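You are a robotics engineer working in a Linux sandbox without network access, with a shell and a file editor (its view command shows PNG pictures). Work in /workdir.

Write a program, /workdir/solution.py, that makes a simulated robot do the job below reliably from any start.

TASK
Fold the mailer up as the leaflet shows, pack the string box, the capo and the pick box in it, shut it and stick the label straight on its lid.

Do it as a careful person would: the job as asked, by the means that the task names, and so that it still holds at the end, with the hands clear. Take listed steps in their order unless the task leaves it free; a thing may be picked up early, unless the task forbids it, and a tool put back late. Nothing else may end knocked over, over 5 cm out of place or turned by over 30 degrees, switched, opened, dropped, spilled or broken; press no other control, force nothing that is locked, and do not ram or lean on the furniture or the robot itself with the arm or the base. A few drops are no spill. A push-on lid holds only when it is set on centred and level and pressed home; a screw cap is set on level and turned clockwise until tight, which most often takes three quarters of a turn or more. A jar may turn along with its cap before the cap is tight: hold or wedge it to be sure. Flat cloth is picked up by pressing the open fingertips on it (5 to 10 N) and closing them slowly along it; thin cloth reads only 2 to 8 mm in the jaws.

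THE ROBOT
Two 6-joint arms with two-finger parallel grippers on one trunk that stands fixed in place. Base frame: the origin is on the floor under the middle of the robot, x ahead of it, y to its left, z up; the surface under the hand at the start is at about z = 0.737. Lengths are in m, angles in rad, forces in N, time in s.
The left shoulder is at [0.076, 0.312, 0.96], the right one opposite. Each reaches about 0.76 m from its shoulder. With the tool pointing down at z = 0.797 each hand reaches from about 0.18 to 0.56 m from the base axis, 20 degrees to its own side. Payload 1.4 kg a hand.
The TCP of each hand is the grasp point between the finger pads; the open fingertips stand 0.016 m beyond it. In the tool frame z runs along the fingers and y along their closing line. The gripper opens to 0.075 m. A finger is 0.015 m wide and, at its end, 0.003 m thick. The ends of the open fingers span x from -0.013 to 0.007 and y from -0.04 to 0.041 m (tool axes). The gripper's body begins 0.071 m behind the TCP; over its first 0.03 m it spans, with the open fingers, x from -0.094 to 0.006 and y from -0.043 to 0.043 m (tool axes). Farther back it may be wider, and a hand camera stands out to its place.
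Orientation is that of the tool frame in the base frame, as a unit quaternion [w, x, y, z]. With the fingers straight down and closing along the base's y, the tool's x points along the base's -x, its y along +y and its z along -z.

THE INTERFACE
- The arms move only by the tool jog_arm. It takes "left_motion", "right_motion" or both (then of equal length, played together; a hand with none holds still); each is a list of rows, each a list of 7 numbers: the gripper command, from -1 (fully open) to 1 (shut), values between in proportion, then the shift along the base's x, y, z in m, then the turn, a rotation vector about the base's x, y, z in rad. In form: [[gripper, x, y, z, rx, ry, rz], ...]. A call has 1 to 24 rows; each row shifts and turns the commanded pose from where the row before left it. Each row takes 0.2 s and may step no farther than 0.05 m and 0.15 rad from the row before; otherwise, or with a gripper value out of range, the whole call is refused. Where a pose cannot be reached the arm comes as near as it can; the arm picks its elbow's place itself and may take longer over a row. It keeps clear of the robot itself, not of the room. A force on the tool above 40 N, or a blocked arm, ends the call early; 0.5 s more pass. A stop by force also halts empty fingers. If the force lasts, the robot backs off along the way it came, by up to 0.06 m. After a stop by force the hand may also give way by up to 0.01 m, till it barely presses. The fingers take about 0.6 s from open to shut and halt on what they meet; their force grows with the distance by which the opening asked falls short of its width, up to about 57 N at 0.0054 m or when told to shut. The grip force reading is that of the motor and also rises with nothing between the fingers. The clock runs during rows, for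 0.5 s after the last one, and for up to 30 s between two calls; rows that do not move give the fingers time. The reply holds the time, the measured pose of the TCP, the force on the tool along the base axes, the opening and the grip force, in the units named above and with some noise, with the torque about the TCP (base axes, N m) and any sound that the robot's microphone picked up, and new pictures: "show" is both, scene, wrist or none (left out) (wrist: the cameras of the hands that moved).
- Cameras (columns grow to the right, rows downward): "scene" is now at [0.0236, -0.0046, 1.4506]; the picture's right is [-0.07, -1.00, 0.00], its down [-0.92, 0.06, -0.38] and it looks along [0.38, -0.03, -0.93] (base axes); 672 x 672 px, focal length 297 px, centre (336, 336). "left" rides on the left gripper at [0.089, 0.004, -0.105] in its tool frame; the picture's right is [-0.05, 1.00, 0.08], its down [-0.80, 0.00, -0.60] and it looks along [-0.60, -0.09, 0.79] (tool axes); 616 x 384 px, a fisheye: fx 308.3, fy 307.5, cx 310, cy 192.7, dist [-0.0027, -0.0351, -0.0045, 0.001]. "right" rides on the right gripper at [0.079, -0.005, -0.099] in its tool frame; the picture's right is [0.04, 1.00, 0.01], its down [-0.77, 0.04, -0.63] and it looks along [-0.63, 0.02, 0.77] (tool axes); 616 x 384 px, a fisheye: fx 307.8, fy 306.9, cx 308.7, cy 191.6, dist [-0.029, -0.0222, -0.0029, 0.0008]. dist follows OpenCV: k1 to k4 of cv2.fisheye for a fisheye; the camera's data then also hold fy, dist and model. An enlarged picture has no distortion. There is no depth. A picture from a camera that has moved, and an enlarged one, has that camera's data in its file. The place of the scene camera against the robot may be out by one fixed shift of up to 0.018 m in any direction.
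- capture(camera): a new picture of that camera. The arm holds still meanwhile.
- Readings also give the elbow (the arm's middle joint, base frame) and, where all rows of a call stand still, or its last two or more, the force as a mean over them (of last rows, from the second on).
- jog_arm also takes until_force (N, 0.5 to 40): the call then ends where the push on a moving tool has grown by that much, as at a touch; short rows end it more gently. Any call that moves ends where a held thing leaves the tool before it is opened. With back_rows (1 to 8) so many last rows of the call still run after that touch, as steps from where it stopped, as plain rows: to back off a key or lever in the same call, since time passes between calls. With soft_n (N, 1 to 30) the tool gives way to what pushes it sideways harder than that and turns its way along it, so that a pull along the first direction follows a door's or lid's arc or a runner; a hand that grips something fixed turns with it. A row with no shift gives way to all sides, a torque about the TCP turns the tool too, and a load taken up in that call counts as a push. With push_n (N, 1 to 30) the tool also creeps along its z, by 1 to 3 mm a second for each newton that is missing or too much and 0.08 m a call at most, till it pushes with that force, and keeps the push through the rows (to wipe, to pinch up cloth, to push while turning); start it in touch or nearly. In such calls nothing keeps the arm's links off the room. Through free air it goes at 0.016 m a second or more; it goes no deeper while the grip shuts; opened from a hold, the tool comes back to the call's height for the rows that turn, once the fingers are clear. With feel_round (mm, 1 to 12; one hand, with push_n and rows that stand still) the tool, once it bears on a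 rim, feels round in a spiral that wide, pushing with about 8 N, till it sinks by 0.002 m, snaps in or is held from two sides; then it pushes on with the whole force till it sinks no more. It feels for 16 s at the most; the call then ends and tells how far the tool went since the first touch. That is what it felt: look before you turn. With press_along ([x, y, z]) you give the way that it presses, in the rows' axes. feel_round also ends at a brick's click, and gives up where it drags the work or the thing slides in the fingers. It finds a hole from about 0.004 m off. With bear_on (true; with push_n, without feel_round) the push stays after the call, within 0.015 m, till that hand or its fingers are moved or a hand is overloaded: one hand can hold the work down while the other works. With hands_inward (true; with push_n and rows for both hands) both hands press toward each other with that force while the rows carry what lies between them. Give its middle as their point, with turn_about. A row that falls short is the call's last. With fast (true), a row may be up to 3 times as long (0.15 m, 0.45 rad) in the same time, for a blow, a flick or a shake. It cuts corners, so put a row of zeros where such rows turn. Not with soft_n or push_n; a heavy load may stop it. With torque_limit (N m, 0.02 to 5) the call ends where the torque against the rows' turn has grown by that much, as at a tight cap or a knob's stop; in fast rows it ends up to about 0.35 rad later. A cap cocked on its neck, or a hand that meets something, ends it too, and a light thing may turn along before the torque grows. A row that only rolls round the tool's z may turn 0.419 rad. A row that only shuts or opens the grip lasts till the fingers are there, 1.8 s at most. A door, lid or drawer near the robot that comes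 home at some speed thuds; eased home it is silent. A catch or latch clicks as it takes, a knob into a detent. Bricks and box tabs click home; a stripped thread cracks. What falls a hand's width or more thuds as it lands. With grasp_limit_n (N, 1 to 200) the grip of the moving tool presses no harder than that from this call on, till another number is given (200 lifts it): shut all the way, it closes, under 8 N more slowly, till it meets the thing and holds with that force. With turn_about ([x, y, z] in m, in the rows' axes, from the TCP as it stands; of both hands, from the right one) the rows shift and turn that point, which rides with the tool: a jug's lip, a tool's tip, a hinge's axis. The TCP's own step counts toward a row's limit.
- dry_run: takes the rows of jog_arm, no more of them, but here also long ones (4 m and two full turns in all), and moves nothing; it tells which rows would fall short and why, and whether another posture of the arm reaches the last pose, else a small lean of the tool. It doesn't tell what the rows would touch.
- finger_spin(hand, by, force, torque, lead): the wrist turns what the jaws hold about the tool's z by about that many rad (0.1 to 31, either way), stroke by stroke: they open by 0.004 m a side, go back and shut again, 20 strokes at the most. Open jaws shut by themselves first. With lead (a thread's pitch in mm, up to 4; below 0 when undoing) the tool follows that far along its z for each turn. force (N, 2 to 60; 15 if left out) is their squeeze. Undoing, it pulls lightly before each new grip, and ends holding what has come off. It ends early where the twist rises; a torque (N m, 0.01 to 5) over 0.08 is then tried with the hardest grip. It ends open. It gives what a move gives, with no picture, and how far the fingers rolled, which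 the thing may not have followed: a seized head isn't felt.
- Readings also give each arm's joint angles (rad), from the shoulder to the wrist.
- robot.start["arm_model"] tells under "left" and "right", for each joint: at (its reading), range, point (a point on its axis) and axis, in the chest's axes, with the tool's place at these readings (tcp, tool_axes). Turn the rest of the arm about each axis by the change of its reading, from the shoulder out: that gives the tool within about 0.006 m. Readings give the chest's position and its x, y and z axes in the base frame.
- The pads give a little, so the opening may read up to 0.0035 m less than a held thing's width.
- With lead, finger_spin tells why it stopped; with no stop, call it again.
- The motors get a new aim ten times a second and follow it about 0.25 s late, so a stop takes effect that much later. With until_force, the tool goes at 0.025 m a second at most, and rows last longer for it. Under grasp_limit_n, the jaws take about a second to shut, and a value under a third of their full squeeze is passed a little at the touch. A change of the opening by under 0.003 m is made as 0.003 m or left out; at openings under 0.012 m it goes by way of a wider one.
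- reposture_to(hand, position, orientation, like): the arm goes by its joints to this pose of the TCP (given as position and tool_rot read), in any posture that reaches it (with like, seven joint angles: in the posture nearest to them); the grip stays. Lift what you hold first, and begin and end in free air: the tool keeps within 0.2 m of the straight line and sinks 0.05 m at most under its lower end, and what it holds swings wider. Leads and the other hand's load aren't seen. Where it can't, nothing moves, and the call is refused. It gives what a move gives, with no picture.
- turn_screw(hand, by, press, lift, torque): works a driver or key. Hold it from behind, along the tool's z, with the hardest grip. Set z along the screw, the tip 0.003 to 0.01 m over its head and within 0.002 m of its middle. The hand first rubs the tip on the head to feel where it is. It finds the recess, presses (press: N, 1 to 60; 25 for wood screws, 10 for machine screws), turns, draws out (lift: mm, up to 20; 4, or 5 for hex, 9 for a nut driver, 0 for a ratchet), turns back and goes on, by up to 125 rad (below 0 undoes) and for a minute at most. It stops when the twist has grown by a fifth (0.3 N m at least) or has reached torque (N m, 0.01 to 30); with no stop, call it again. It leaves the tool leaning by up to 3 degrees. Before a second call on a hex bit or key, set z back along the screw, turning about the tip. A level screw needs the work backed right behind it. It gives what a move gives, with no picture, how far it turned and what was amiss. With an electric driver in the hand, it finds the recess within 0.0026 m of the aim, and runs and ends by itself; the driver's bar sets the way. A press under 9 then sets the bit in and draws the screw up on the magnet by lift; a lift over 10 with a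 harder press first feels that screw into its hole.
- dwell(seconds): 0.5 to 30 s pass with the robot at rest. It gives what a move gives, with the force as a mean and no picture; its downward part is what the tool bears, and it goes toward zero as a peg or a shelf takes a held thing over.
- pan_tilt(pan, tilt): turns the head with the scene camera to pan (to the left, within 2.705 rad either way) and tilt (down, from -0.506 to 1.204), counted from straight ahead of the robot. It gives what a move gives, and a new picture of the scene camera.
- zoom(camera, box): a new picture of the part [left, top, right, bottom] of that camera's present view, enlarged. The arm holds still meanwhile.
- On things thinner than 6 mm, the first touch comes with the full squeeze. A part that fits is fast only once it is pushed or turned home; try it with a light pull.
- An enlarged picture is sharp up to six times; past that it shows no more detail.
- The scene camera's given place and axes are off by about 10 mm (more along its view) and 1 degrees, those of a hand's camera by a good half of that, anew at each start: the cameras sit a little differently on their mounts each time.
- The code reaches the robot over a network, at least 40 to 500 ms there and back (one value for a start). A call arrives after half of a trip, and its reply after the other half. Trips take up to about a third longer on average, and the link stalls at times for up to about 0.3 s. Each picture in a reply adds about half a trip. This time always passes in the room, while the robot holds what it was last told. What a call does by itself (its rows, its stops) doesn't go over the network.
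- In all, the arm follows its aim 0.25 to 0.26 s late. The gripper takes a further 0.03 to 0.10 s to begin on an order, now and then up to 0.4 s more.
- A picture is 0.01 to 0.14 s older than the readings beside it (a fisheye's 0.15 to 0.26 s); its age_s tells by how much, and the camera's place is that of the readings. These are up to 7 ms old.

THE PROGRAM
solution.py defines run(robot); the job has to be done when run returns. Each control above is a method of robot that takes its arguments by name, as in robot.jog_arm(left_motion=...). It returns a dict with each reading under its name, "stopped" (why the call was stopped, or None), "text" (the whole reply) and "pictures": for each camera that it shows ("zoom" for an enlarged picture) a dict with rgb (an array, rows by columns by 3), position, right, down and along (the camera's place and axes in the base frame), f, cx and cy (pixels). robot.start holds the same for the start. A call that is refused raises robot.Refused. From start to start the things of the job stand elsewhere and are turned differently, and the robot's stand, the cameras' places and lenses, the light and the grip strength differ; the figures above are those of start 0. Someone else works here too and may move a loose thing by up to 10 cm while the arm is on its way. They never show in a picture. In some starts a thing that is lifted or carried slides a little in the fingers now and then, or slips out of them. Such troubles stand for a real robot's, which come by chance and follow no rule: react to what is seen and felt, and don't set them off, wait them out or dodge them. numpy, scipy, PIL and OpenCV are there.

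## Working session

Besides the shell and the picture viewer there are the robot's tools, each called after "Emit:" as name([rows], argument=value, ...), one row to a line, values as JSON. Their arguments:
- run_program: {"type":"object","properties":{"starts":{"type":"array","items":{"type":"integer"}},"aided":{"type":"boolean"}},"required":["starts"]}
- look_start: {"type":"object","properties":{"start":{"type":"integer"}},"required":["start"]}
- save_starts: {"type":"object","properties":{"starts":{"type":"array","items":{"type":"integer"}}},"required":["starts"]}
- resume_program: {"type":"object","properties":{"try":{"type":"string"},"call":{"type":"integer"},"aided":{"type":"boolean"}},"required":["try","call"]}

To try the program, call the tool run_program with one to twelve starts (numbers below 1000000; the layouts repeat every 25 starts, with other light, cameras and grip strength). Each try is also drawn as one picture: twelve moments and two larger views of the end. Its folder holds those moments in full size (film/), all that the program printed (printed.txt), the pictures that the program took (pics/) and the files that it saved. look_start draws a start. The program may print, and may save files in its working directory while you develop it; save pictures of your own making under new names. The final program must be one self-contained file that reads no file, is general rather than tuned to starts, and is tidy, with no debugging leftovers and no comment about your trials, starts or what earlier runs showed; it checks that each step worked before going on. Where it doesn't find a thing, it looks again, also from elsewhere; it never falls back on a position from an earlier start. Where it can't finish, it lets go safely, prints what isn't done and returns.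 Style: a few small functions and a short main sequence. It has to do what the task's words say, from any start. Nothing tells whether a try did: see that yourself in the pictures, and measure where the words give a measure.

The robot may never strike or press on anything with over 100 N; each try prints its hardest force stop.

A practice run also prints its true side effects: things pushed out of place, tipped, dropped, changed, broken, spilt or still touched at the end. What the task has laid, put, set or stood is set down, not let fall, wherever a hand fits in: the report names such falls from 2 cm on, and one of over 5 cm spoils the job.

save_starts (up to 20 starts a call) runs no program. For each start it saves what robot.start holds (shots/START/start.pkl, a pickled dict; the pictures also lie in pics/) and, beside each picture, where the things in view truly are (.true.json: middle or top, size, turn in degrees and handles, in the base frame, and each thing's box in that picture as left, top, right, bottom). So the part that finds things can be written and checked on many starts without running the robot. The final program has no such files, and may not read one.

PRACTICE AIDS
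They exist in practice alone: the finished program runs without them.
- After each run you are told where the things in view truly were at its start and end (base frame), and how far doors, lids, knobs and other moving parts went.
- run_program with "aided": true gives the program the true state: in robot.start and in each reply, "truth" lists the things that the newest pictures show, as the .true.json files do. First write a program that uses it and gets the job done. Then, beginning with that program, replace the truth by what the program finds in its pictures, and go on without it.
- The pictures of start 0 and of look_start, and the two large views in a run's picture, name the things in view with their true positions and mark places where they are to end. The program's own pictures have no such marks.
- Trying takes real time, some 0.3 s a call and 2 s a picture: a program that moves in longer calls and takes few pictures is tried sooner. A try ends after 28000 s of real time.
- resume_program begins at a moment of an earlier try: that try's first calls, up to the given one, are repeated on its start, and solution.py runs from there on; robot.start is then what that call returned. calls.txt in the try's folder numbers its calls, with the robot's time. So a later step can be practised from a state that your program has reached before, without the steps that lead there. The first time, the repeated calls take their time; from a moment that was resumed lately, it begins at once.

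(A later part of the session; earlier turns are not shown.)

View /tmp/a.png

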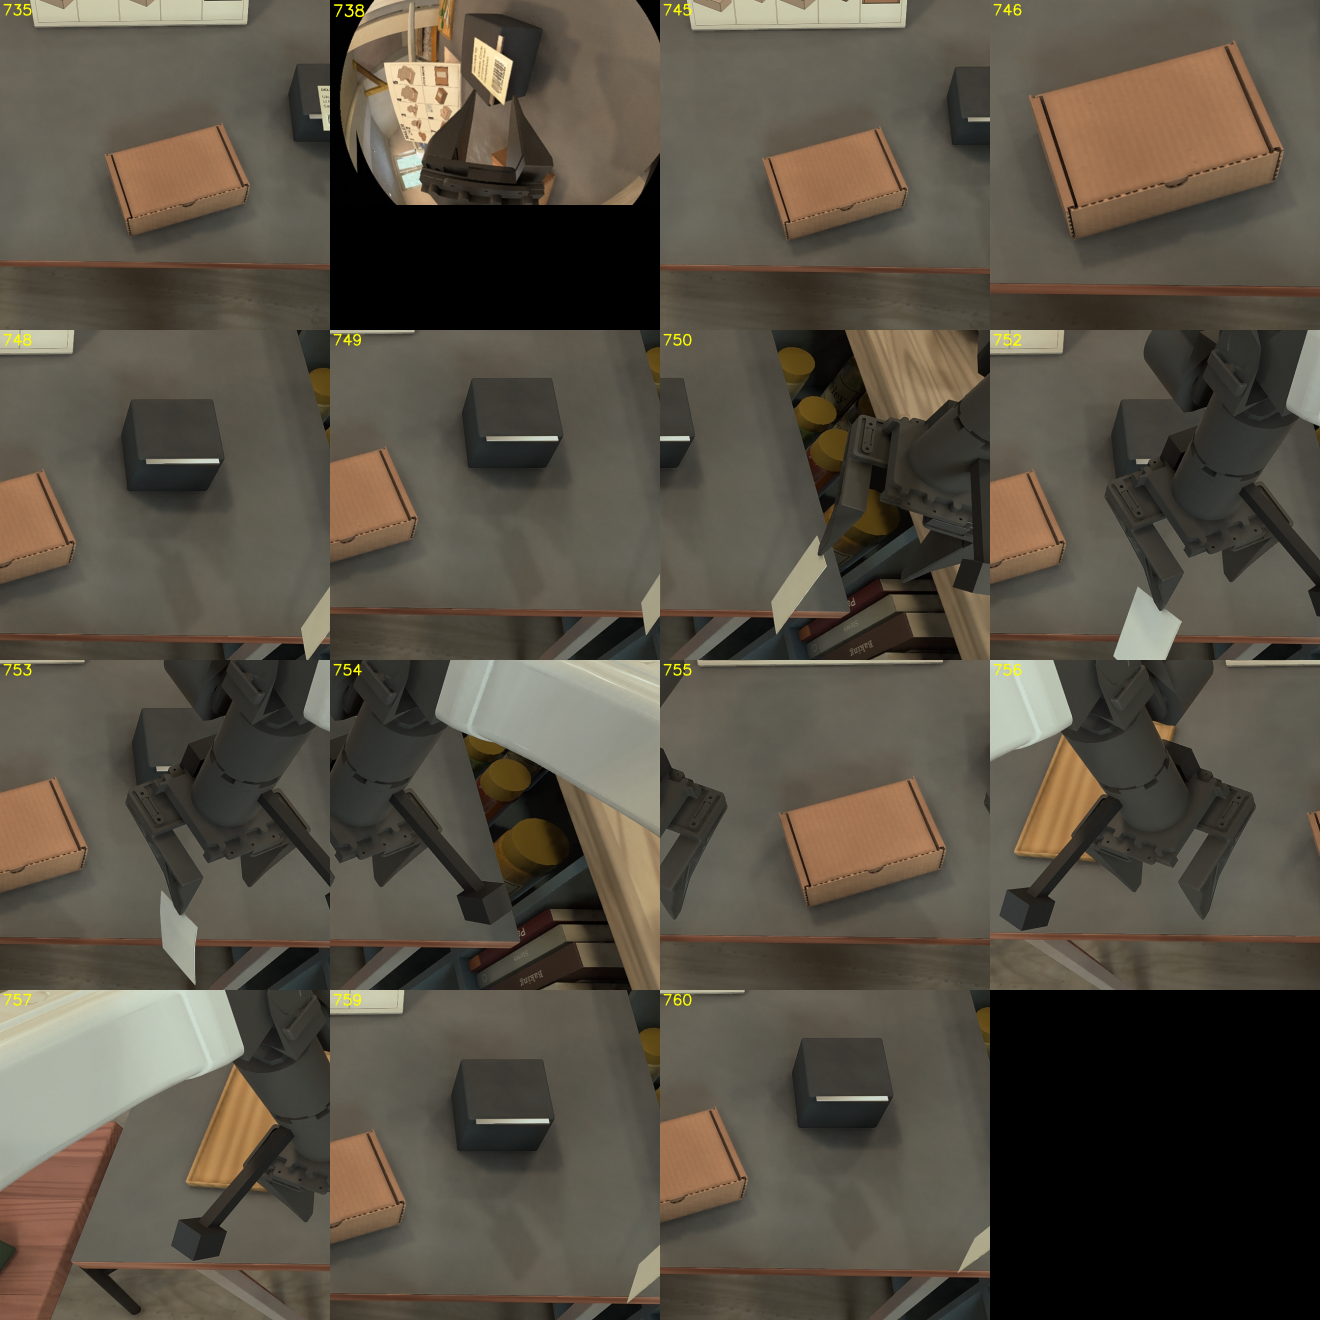

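```bash
cd /workdir; wc -l src/*.py dev/dbg.py; cat src/e_rig.py
```

```text
    74 src/a_geo.py
    85 src/b_model.py
   166 src/c_arm.py
   387 src/d_world.py
   294 src/e_rig.py
   201 src/f_find.py
   298 src/g_hold.py
   201 src/h_walls.py
   160 src/i_sides.py
   111 src/j_pack.py
   144 src/k_lid.py
    85 src/l_label.py
    42 src/m_main.py
   246 dev/dbg.py
  2494 total
# ---------------------------------------------------------------- moving

OPEN = 0.075
TRUNK_CORNER = A([0.185, -0.5, 0.868])


class Pose(NamedTuple):
    """A waypoint: the point between the fingertips, the tool's axes, the opening and the force to press with."""
    p: np.ndarray
    R: np.ndarray
    gap: float = 0.0
    force: np.ndarray = np.zeros(3)

    def toward(self, other, share):
        return Pose(self.p + (other.p - self.p) * share, rot(rotvec(other.R @ self.R.T) * share) @ self.R,
                    other.gap, self.force + (other.force - self.force) * share)

    def moved(self, by=0.0, **changes):
        return self._replace(p=self.p + by, **changes)

    def eased(self, by=0.0, **changes):
        """The pose without its force."""
        return self.moved(by, force=np.zeros(3), **changes)

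    def back(self, distance, **changes):
        """The pose drawn back along the fingers."""
        return self.eased(-distance * self.R[:, 2], **changes)

    def carried(self, R, t):
        return Pose(R @ self.p + t, R @ self.R, self.gap, R @ self.force)


class Way(list):
    """Waypoints in named stretches."""

    def __init__(self, **stretches):
        super().__init__(pose for stretch in stretches.values() for pose in stretch)
        vars(self).update(stretches)

    def carried(self, R, t):
        return Way(**{name: [pose.carried(R, t) for pose in stretch] for name, stretch in vars(self).items()})


class Block(NamedTuple):
    middle: np.ndarray
    axes: np.ndarray
    half: np.ndarray

    def distance(self, points):
        beyond = np.abs((points - self.middle) @ self.axes) - self.half
        return np.linalg.norm(np.maximum(beyond, 0), axis=-1) + np.minimum(beyond.max(-1), 0)


class Rig:
    """The robot, moved by true fingertip poses."""

    sounds, adrift = "", False

    def __init__(self, robot):
        self.robot, self.now = robot, dict(robot.start)
        self.arms = {h: Arm(self.now, h) for h in HANDS}
        self.world = World(self.arms)
        self.sent = {h: read_pose(self.now, h) for h in HANDS}      # the command, as the readings would give it
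        self.goal = {h: Pose(*self.sent[h], OPEN) for h in HANDS}   # where the fingertips are meant to be
        self.obstacles = {"robot": Block(TRUNK_CORNER * UP, np.eye(3), np.abs([*TRUNK_CORNER[:2], 0.035]))}
        self.table = Block(np.zeros(3), np.eye(3), A([2, 2, 2]))    # the space over the table, until its edge is seen
        self.trim = {h: np.zeros(3) for h in HANDS}                 # what is added to make up for friction
        self.exits = {}                                             # the ways by which hands let go of what they hold
        self.snags = {h: [] for h in HANDS}                         # postures in which an arm was stopped
        self.doubts = []                                            # places where a thing was not seen past the arms

    def call(self, control, **arguments):
        self.now.update(getattr(self.robot, control)(**arguments))
        self.sounds += "".join(re.findall(r"heard:.*", self.now["text"]))
        return self.now

    def heard(self, sound):
        return sound in self.sounds

    def gap(self, hand):
        return self.now[hand + "_finger_gap"]

    def joints(self, hand):
        return A(self.now[hand + "_joint angles"])[JOINTS]

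    def pose(self, hand):
        self.world.reset(self.world.PLAY[hand], 0, 0)
        return self.world.true_pose(hand, self.joints(hand), *read_pose(self.now, hand))

    def miss(self, hand):
        return self.goal[hand].p - self.pose(hand)[0]

    def command_for(self, hand, pose):
        """The command that brings the fingertips to a true pose and makes them press as wanted."""
        arm, q = self.arms[hand], self.world.joints_for(hand, pose.p, pose.R, pose.force)
        q -= arm.sag(q)
        beyond = q - np.clip(q, arm.range[:, 0] + 0.01, arm.range[:, 1] - 0.01)
        if (np.abs(beyond) > [0.04, 0.04, 0.5, 0.06, 0.06, 0.15]).any():
            raise Trouble(f"the {hand} hand cannot reach {np.round(pose.p, 3).tolist()}")
        return arm.forward(q - beyond + [0, beyond[2] / 2, 0, beyond[2] / 2, 0, 0])[:2]

    def interpolate(self, ways, step, turn, last):
        """Cut the hands' ways into steps that they take together."""
        steps = {h: [] for h in ways}
        for k in range(max(map(len, ways.values()))):
            to = {h: way[min(k, len(way) - 1)] for h, way in ways.items()}
            n = max(max((np.linalg.norm(to[h].p - last[h].p) + 0.002 * np.linalg.norm(to[h].force - last[h].force)) / step,
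                        np.linalg.norm(rotvec(to[h].R @ last[h].R.T)) / turn, k == 0 or to[h].gap != last[h].gap) for h in ways)
            for h in ways:
                steps[h] += [last[h].toward(to[h], s) for s in np.linspace(0, 1, int(np.ceil(n - 1e-3)) + 1)[1:]]
            last = to
        return steps

    def rows(self, hand, poses):
        """The rows that take a hand's command through these poses."""
        rows = []
        for pose, (p1, R1) in [(pose, self.command_for(hand, pose.moved(self.trim[hand]))) for pose in poses]:
            p0, R0 = self.sent[hand]
            shift, spin = p1 - R1 @ TIP - (p0 - R0 @ TIP), rotvec(R1 @ R0.T)
            shift, spin = shift / max(1, np.linalg.norm(shift) / 0.0499), spin / max(1, np.linalg.norm(spin) / 0.1499)
            self.sent[hand], self.goal[hand] = (p0 - R0 @ TIP + shift + rot(spin) @ R0 @ TIP, rot(spin) @ R0), pose
            rows.append([float(n) for n in (1 - 2 * pose.gap / OPEN, *shift, *spin)])
        return rows

    def move(self, ways, step=0.035, turn=0.13, wait=0, **options):
        """Take the hands along their waypoints. A stop takes both hands' commands back to where they are."""
        steps = {h: way + way[-1:] * wait for h, way in self.interpolate(ways, step, turn, self.goal).items()}
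        while any(steps.values()):
            self.call("jog_arm", **{h + "_motion": self.rows(h, way[:24]) for h, way in steps.items()}, **options)
            done, stopped = 24, self.now["stopped"]
            if stopped or "out of reach" in self.now["text"]:
                meant, self.adrift = dict(self.goal), True
                for h in HANDS:
                    if stopped or h + " hand out of reach" in self.now["text"]:
                        self.sent[h], self.goal[h] = read_pose(self.now, h), Pose(*self.pose(h), meant[h].gap)
                        self.trim[h] = np.zeros(3)
                slip = re.search(r"row (\d+).*left the tool", stopped or "")
                if not slip:
                    for h in ways:
                        self.snags[h].append(self.joints(h))
                    raise Trouble("an arm was stopped on its way")
                done = int(slip[1])
                self.move({h: [steps[h][done - 1] if h in steps else meant[h]] for h in HANDS}, step=0.015)
            steps = {h: way[done:] for h, way in steps.items()}

    def push(self, hand, way, **options):
        """Move a hand that pushes the card, while the hand that holds the card down pushes back."""
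        hold = self.goal[OTHER[hand]]
        self.move({hand: way, OTHER[hand]: [hold.moved(force=hold.force * UP - 0.8 * pose.force * LEVEL) for pose in way]}, **options)

    def settle(self, *hands, within=0.0015, most=0.008):
        """Make up for the joints' friction; a hand that presses down keeps its height."""
        for _ in range(4):
            miss = {h: self.miss(h) * (LEVEL if self.goal[h].force.any() else 1) for h in hands}
            miss = {h: m for h, m in miss.items() if np.linalg.norm(m) > within}
            if not miss:
                return
            for h in miss:
                self.trim[h] = np.clip(self.trim[h] + miss[h], -most, most)
            self.move({h: [self.goal[h]] for h in miss})

    def track(self, hand, way, stride=0.014, most=0.03):
        """Push card along waypoints, making up for what the hand stays behind, while the other hand holds against it."""
        other, path = OTHER[hand], self.interpolate({hand: way}, stride / 8, 0.035, self.goal)[hand]
        places, (p0, R0) = A([pose.p for pose in path]), self.pose(other)
        reached, stalls, drift = 0, 0, np.zeros(3)
        while reached < len(path) - 2 and stalls < 4:
            aim = min(reached + 8, len(path) - 1)
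            self.push(hand, [path[aim].moved(drift)], step=stride / 1.5)
            p1, R1 = self.pose(other)
            drift = (p1 - p0 + np.cross(rotvec(R1 @ R0.T) * UP, places[aim] - p0) * (self.gap(other) > 0.001)) * LEVEL
            trim = self.trim[hand] + 0.8 * self.miss(hand)
            self.trim[hand] = trim / max(1, np.linalg.norm(trim) / most)
            misses = np.linalg.norm(places[reached:aim + 1] + drift - self.pose(hand)[0], axis=1)
            gain = (misses - 1e-4 * np.arange(len(misses))).argmin()
            reached, stalls = reached + gain, 0 if gain else stalls + 1
            self.watch(hand, drift)
        self.world.x[self.world.BOX][:3] += (self.pose(other)[0] - p0) * LEVEL

    def watch(self, hand, drift):
        pass

    def room(self, points):
        return np.min([block.distance(points) for block in self.obstacles.values()], 0)

    def rate(self, hand, options, card, tips=0.0):
        """Costs and ball centres of a hand's options (dislike, waypoints). Fingertips that are to touch nothing need that much room."""
        arm, first, radii = self.arms[hand], 0 if tips else 2, np.maximum(RADII, tips * (np.arange(len(RADII)) < 2))
        p, R, gap, force = (A([[pose[k] for pose in way] for _, way in options]) for k in range(4))
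        q, sent = arm.inverse(p, R), self.world.joints_for(hand, p, R, force)
        slack, centres = np.minimum(arm.slack(q), arm.slack(sent)).min(1), arm.balls(q, gap)
        lowest = (R[:, :, 2] @ HAND_CORNERS.T + gap[..., None] * (R[:, :, 2] @ CORNER_SPREAD.T)).min(2) + p[..., 2]
        support = np.where(force[..., 2] < -1, -self.table.distance(p), 1)
        room = np.min([2 * (lowest - self.at(0, 0, 4)[2]), (self.room(centres) - radii).min(2), support], (0, 2))
        cost, fit = np.full(len(options), np.inf), (slack > 0.01) & (room > -0.003)
        near = cKDTree(card).query(centres[fit, :, first:], distance_upper_bound=0.065 + tips)[0] - radii[first:]
        cost[fit] = (short(near, 0.001, 0.0015) + short(near, LEEWAY[first:], 0.007) + short(near, 0.035, 0.025) * (tips > 0)).max(2).sum(1)
        cost += A([o[0] for o in options]) + short(room, 0.02, 0.006) + short(slack, 0.2, 0.07)
        for snag in self.snags[hand]:
            cost += 15 * np.exp(-8 * ((q - snag) ** 2).sum(2).min(1))
        return cost, np.stack([centres, arm.balls(sent, gap)], 2)

    def weigh(self, plans, tips=0.0, least=np.inf):
        """The least cost of the hands' plans (options, card to keep clear of) together, and the ways that have it."""
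        plans, rated, ways = {**plans, **{h: ([(0, [self.goal[h]])], None) for h in HANDS if h not in plans}}, [], None
        for hand, (options, card) in plans.items():
            cost, balls = self.rate(hand, options, [-UP] if card is None else card, tips)
            rated.append((hand, np.zeros(1) if card is None else cost, balls))
            if rated[-1][1].min() >= least:
                return np.inf, None
        (one, cost1, balls1), (two, cost2, balls2) = sorted(rated, key=lambda r: len(r[1]))
        for i in np.argsort(cost1)[:30]:
            for rivals in np.array_split(np.argsort(cost2), 1 + len(cost2) // 100):
                rivals = rivals[cost1[i] + cost2[rivals] < least]
                if not len(rivals):
                    break
                apart = distance_apart(balls1[i], balls2[rivals])
                cost = np.where(apart > -0.003, cost1[i] + cost2[rivals] + short(apart, 0.04, 0.006), np.inf)
                if cost.min() < least:
                    least, ways = cost.min(), {one: plans[one][0][i][1], two: plans[two][0][rivals[cost.argmin()]][1]}
        return (least, ways) if ways else (np.inf, None)

    def best(self, plans, tips=0.0):
        ways = self.weigh(plans, tips)[1]
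        if not ways:
            raise Trouble("the arms have no room for a move")
        return {h: ways[h] for h in plans}

    def travel(self, targets, tips=0.004):
        """Take the hands to these poses through free air, with that much room for the fingertips and what they hold."""
        def ways(hand):
            arm, a, b = self.arms[hand], self.goal[hand], targets[hand]
            q0, q1 = arm.inverse(a.p, a.R), arm.inverse(b.p, b.R)
            line = np.clip(q0 + np.outer(np.interp(range(1, 27), (4, 23), (0, 1)), q1 - q0), *(arm.range + [0.06, -0.06]).T)
            for lift, aside, fold_in in product((0, 0.07, 0.15, 0.25, 0.4, 0.6), (0, 0.15, 0.35), (0, 0.5, 1)):
                detour = A([-aside, -lift * (1 + fold_in), lift * fold_in * 1.2, 0, 0, 0])
                q = np.clip(line + np.outer(np.interp(range(1, 27), (0, 6, 21, 27), (0, 1, 1, 0)), detour),
                            np.minimum(line, arm.range[:, 0] + 0.15), np.maximum(line, arm.range[:, 1] - 0.15))
                yield 4 * np.abs(detour).sum(), [*map(Pose, *arm.forward(q)[:2], [a.gap] * 12 + [b.gap] * 14), b]
        moving = [h for h in targets if not np.allclose(targets[h].p, self.goal[h].p)]
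        if moving:
            self.trim.update({h: np.zeros(3) for h in moving})
            best = self.best({h: (list(ways(h)), self.world.card()) for h in moving}, tips)
            self.move({h: way[2::3] for h, way in best.items()}, step=0.045, turn=0.145)

    def parked(self, hand, swing=0.9):
        """A pose out of the head's sight of the table, turned as near to this far outward as there is room."""
        options = [(3 * abs(angle - swing), [Pose(self.arms[hand].points[0] * LEVEL + turn @ [0.235, 0, 0.95], turn @ DOWN, OPEN)])
                   for angle in np.arange(-0.7, 1.3, 0.1) for turn in [rot(-UP * SIDE[hand] * angle)]]
        return options[self.rate(hand, options, [-UP])[0].argmin()][1][0]

    def park(self, swing=0.9):
        """Take the hands out of the way. A stop leaves their commands off the readings, so these are then set anew."""
        self.travel({h: self.parked(h, swing) for h in HANDS})
        for hand in HANDS * self.adrift:
            (p, R), self.sent[hand] = self.sent[hand], read_pose(self.now, hand)
            with suppress(self.robot.Refused):
                self.call("reposture_to", hand=hand, position=(p - R @ TIP).tolist(), like=self.now[hand + "_joint angles"],
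                          orientation=np.roll(Rotation.from_matrix(R).as_quat(), 1).tolist())
                self.sent[hand] = p, R
        self.adrift = False

    def view(self, name):
        self.call("dwell", seconds=0.5)
        return self.world.aim(View(self.call("capture", camera=name)["pictures"][name], name, self.now, self.arms))

    def close_view(self, centre, half):
        """An enlarged picture of the scene around a point."""
        head = self.head
        head.p, head.R = head.told
        uv, size = head.project(centre), head.f[0] * half / ((centre - head.p) @ head.R[:, 2])
        corner = np.clip(uv - size, 0, A(head.rgb.shape[1::-1]) - 1 - 2 * size).astype(int)
        box = left, top, right, bottom = [int(n) for n in (*corner, *(corner + int(2 * size)))]
        view = View(self.call("zoom", camera="scene", box=box)["pictures"]["zoom"], "scene", self.now, self.arms)
        view.room, view.card = cv2.resize(head.room[top:bottom, left:right], view.rgb.shape[1::-1]), head.card
        return self.world.aim(view)

    def turn_head(self, pan, tilt):
        self.head = View(self.call("pan_tilt", pan=pan, tilt=tilt)["pictures"]["scene"], "scene", self.now, self.arms)
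        return self.head

    # Places and ways in the mailer's frame (mm, degrees).

    def at(self, u, v, w=0):
        R, t = self.world.box()
        return t + R @ A([u, v, w]) / 1000

    def way(self, u, v, w=0):
        return self.world.box()[0] @ unit([u, v, w])

    def local(self, p):
        R, t = self.world.box()
        return (p - t) @ R * 1000
```

```bash
cd /workdir; cat src/l_label.py src/m_main.py
```

```text
# ---------------------------------------------------------------- the label

LABEL_U = 17        # where the leaflet has the label (mm)


def peel_options(label):
    """Ways to take the label by the edge that stands up from the feeder."""
    edge = Hinge(label.middle - 0.025 * label.axes[:, 0], label.axes[:, 1], -label.axes[:, 0])
    for angle, lean in product((35, 40, 44, 48, 52), (0, -8, 8, 16, 24, 32, 40)):
        grip = Pose(edge.at(5, 35), edge.tool(angle, lean, -1))
        ready = grip.moved(gap=0.062 * np.sin(rad(angle)))
        yield ((angle - 35) / 4) ** 2 + abs(lean) / 4, Way(
            near=[ready.back(0.04), ready.back(0.003)], take=[grip.moved(gap=0.02), grip], peel=[grip.moved(UP * 0.1)])


def lay_options(rig, grip, label):
    """Ways to lay the held label on the lid, far end first, and to draw the fingers off its near end."""
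    square = rig.world.box()[0] @ rot(UP * np.pi / 2) @ label.axes.T @ grip.R
    for tilt in (50, 42, 34):
        R = rot(rig.way(1, 0) * (rad(tilt) - np.arctan2(square[:, 2] @ rig.way(0, 1), -square[2, 2]))) @ square
        lay = [Pose(rig.at(LABEL_U, 46 - r * np.cos(a), LID_TOP + r * np.sin(a)), R) for a, r in np.linspace((rad(92 - tilt), 77), (rad(4), 73), 6)]
        free = lay[-1].moved(R[:, 1] * np.sign(R[2, 1]) * 0.006, gap=0.012)
        yield (50 - tilt) / 4, Way(near=[lay[0].moved(UP * h) for h in (0.07, 0.015)], lay=lay, open=[free],
                                   leave=[free.moved(rig.way(0, -1) * 0.044), free.moved(rig.way(0, -1) * 0.044 + UP * 0.03)])


def peel_label(rig, way):
    label = rig.obstacles["label"]
    rig.travel({RIGHT: way[0]})
    seen = find_label(rig.view(RIGHT), label.middle * LEVEL + rig.at(0, 0) * UP, 0.1)
    make_sure(rig, is_near(seen, label), label.middle)
    rig.move({RIGHT: way.near}, step=0.012)
    rig.settle(RIGHT)
    rig.move({RIGHT: way.take}, wait=4, grasp_limit_n=200)
    rig.move({RIGHT: way.peel}, step=0.006)
    if rig.gap(RIGHT) < 0.0001:
        raise Trouble("it is not in the fingers")


def stick_label(rig):
    world, things = rig.world, rig.obstacles
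    label, feeder = things.pop("label"), things.pop("feeder")
    try:
        peel = rig.best({RIGHT: (list(peel_options(label)), world.card())})[RIGHT]
    finally:
        things.update(label=label, feeder=feeder)

    def plans():
        return {RIGHT: (list(lay_options(rig, peel.take[-1], label)), world.card(LID + ["front"])),
                LEFT: (pin_options(rig, [(0, LABEL_U, 25)], 6, LID_TOP), world.card())}
    make_room(rig, plans, FOR_LID)
    peel_label(rig, peel)
    world.find(rig.close_view(rig.at(0, 0), 0.25))
    ways = rig.best(plans())
    rig.travel({RIGHT: ways[RIGHT][0]}, 0.07)
    rig.move({RIGHT: ways[RIGHT].near}, step=0.012)
    rig.settle(RIGHT)
    rig.move({RIGHT: ways[RIGHT].lay}, step=0.005)
    rig.travel({LEFT: ways[LEFT][0]})
    take_hold(rig, {LEFT: ways[LEFT]})
    rig.move({RIGHT: ways[RIGHT].open}, wait=3)
    rig.move({RIGHT: ways[RIGHT].leave}, step=0.005)


def press_label(rig):
    """Press the label down all over, from the end that stuck first."""
    hand = nearer_hand(rig)
    options = [((tilt / 25) ** 2, Way(presses=[press[k] for v, u in product((38, 19, 0, -19, -38), (-17, 17))
                                               for press in [pressing(rig.at(LABEL_U + u, v, LID_TOP), R, 5)] for k in (0, 1, 2, 1, 0)]))
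               for tilt, R in LEANS[::3]]
    way = rig.best({hand: (options, rig.world.card())})[hand]
    rig.travel({hand: way[0]})
    rig.move({hand: way}, step=0.007)
    rig.park()


def label_lid(rig):
    def is_on(_):
        look(rig)
        if find_label(rig.close_view(rig.at(0, 0), 0.16), rig.at(0, 0, LID_TOP) - UP * LABEL_HEIGHT, 0.13):
            return True
        note_label(rig, locate(rig, "label", rig.obstacles["label"].middle))
    is_on(0)
    persist(rig, "sticking the label on", lambda _: stick_label(rig), is_on)
    press_label(rig)
# ---------------------------------------------------------------- the job

def square_up(rig, wish, within):
    """Bring the mailer, if need be, this near (x, y, yaw) to the best place for what comes next."""
    goal = PLACES[place_dislikes(rig, wish).argmin()]

    def is_square(tries):
        look(rig)
        return (np.cos(rig.world.place() - goal) > np.cos(A(within) * (1 + tries / 2))).all()
    if not is_square(0):
        persist(rig, "squaring the mailer up", lambda _: shift_mailer(rig, goal), is_square)


def steps():
    yield "finding the things", get_bearings
    yield "turning the blank", partial(square_up, wish=FOR_WALLS, within=(1, 1, 0.52))
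    yield "lifting the back wall", partial(raise_wall, wall="back", least=44)
    for wall in FORE:
        yield f"raising the {wall} wall", partial(raise_wall, wall=wall, least=83)
    yield "squaring the mailer up", partial(square_up, wish=FOR_SIDES, within=(0.025, 0.035, 0.11))
    for wall in FORE:
        yield f"keeping the {wall} wall up", partial(raise_wall, wall=wall, least=77)
    for hand, wall in product(HANDS, FORE):
        yield f"folding the {hand} {wall} ear in", partial(fold_ear, hand=hand, wall=wall)
    for hand in HANDS:
        yield f"folding the {hand} side wall", partial(fold_side, hand=hand)
    yield "packing the string box, the capo and the pick box", pack
    yield "squaring the mailer up again", partial(square_up, wish=FOR_LID, within=(0.06, 0.06, 0.25))
    yield "shutting the lid", shut_lid
    yield "sticking the label on", label_lid


def run(robot):
    rig, to_do = Rig(robot), list(steps())
    try:
        while to_do:
            to_do[0][1](rig)
            del to_do[0]
    except (Trouble, robot.Refused) as trouble:
        with suppress(Trouble, robot.Refused):
            let_go(rig)
        print(f"Stopped: {trouble}. Not done: {', '.join(what for what, _ in to_do)}.")
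```

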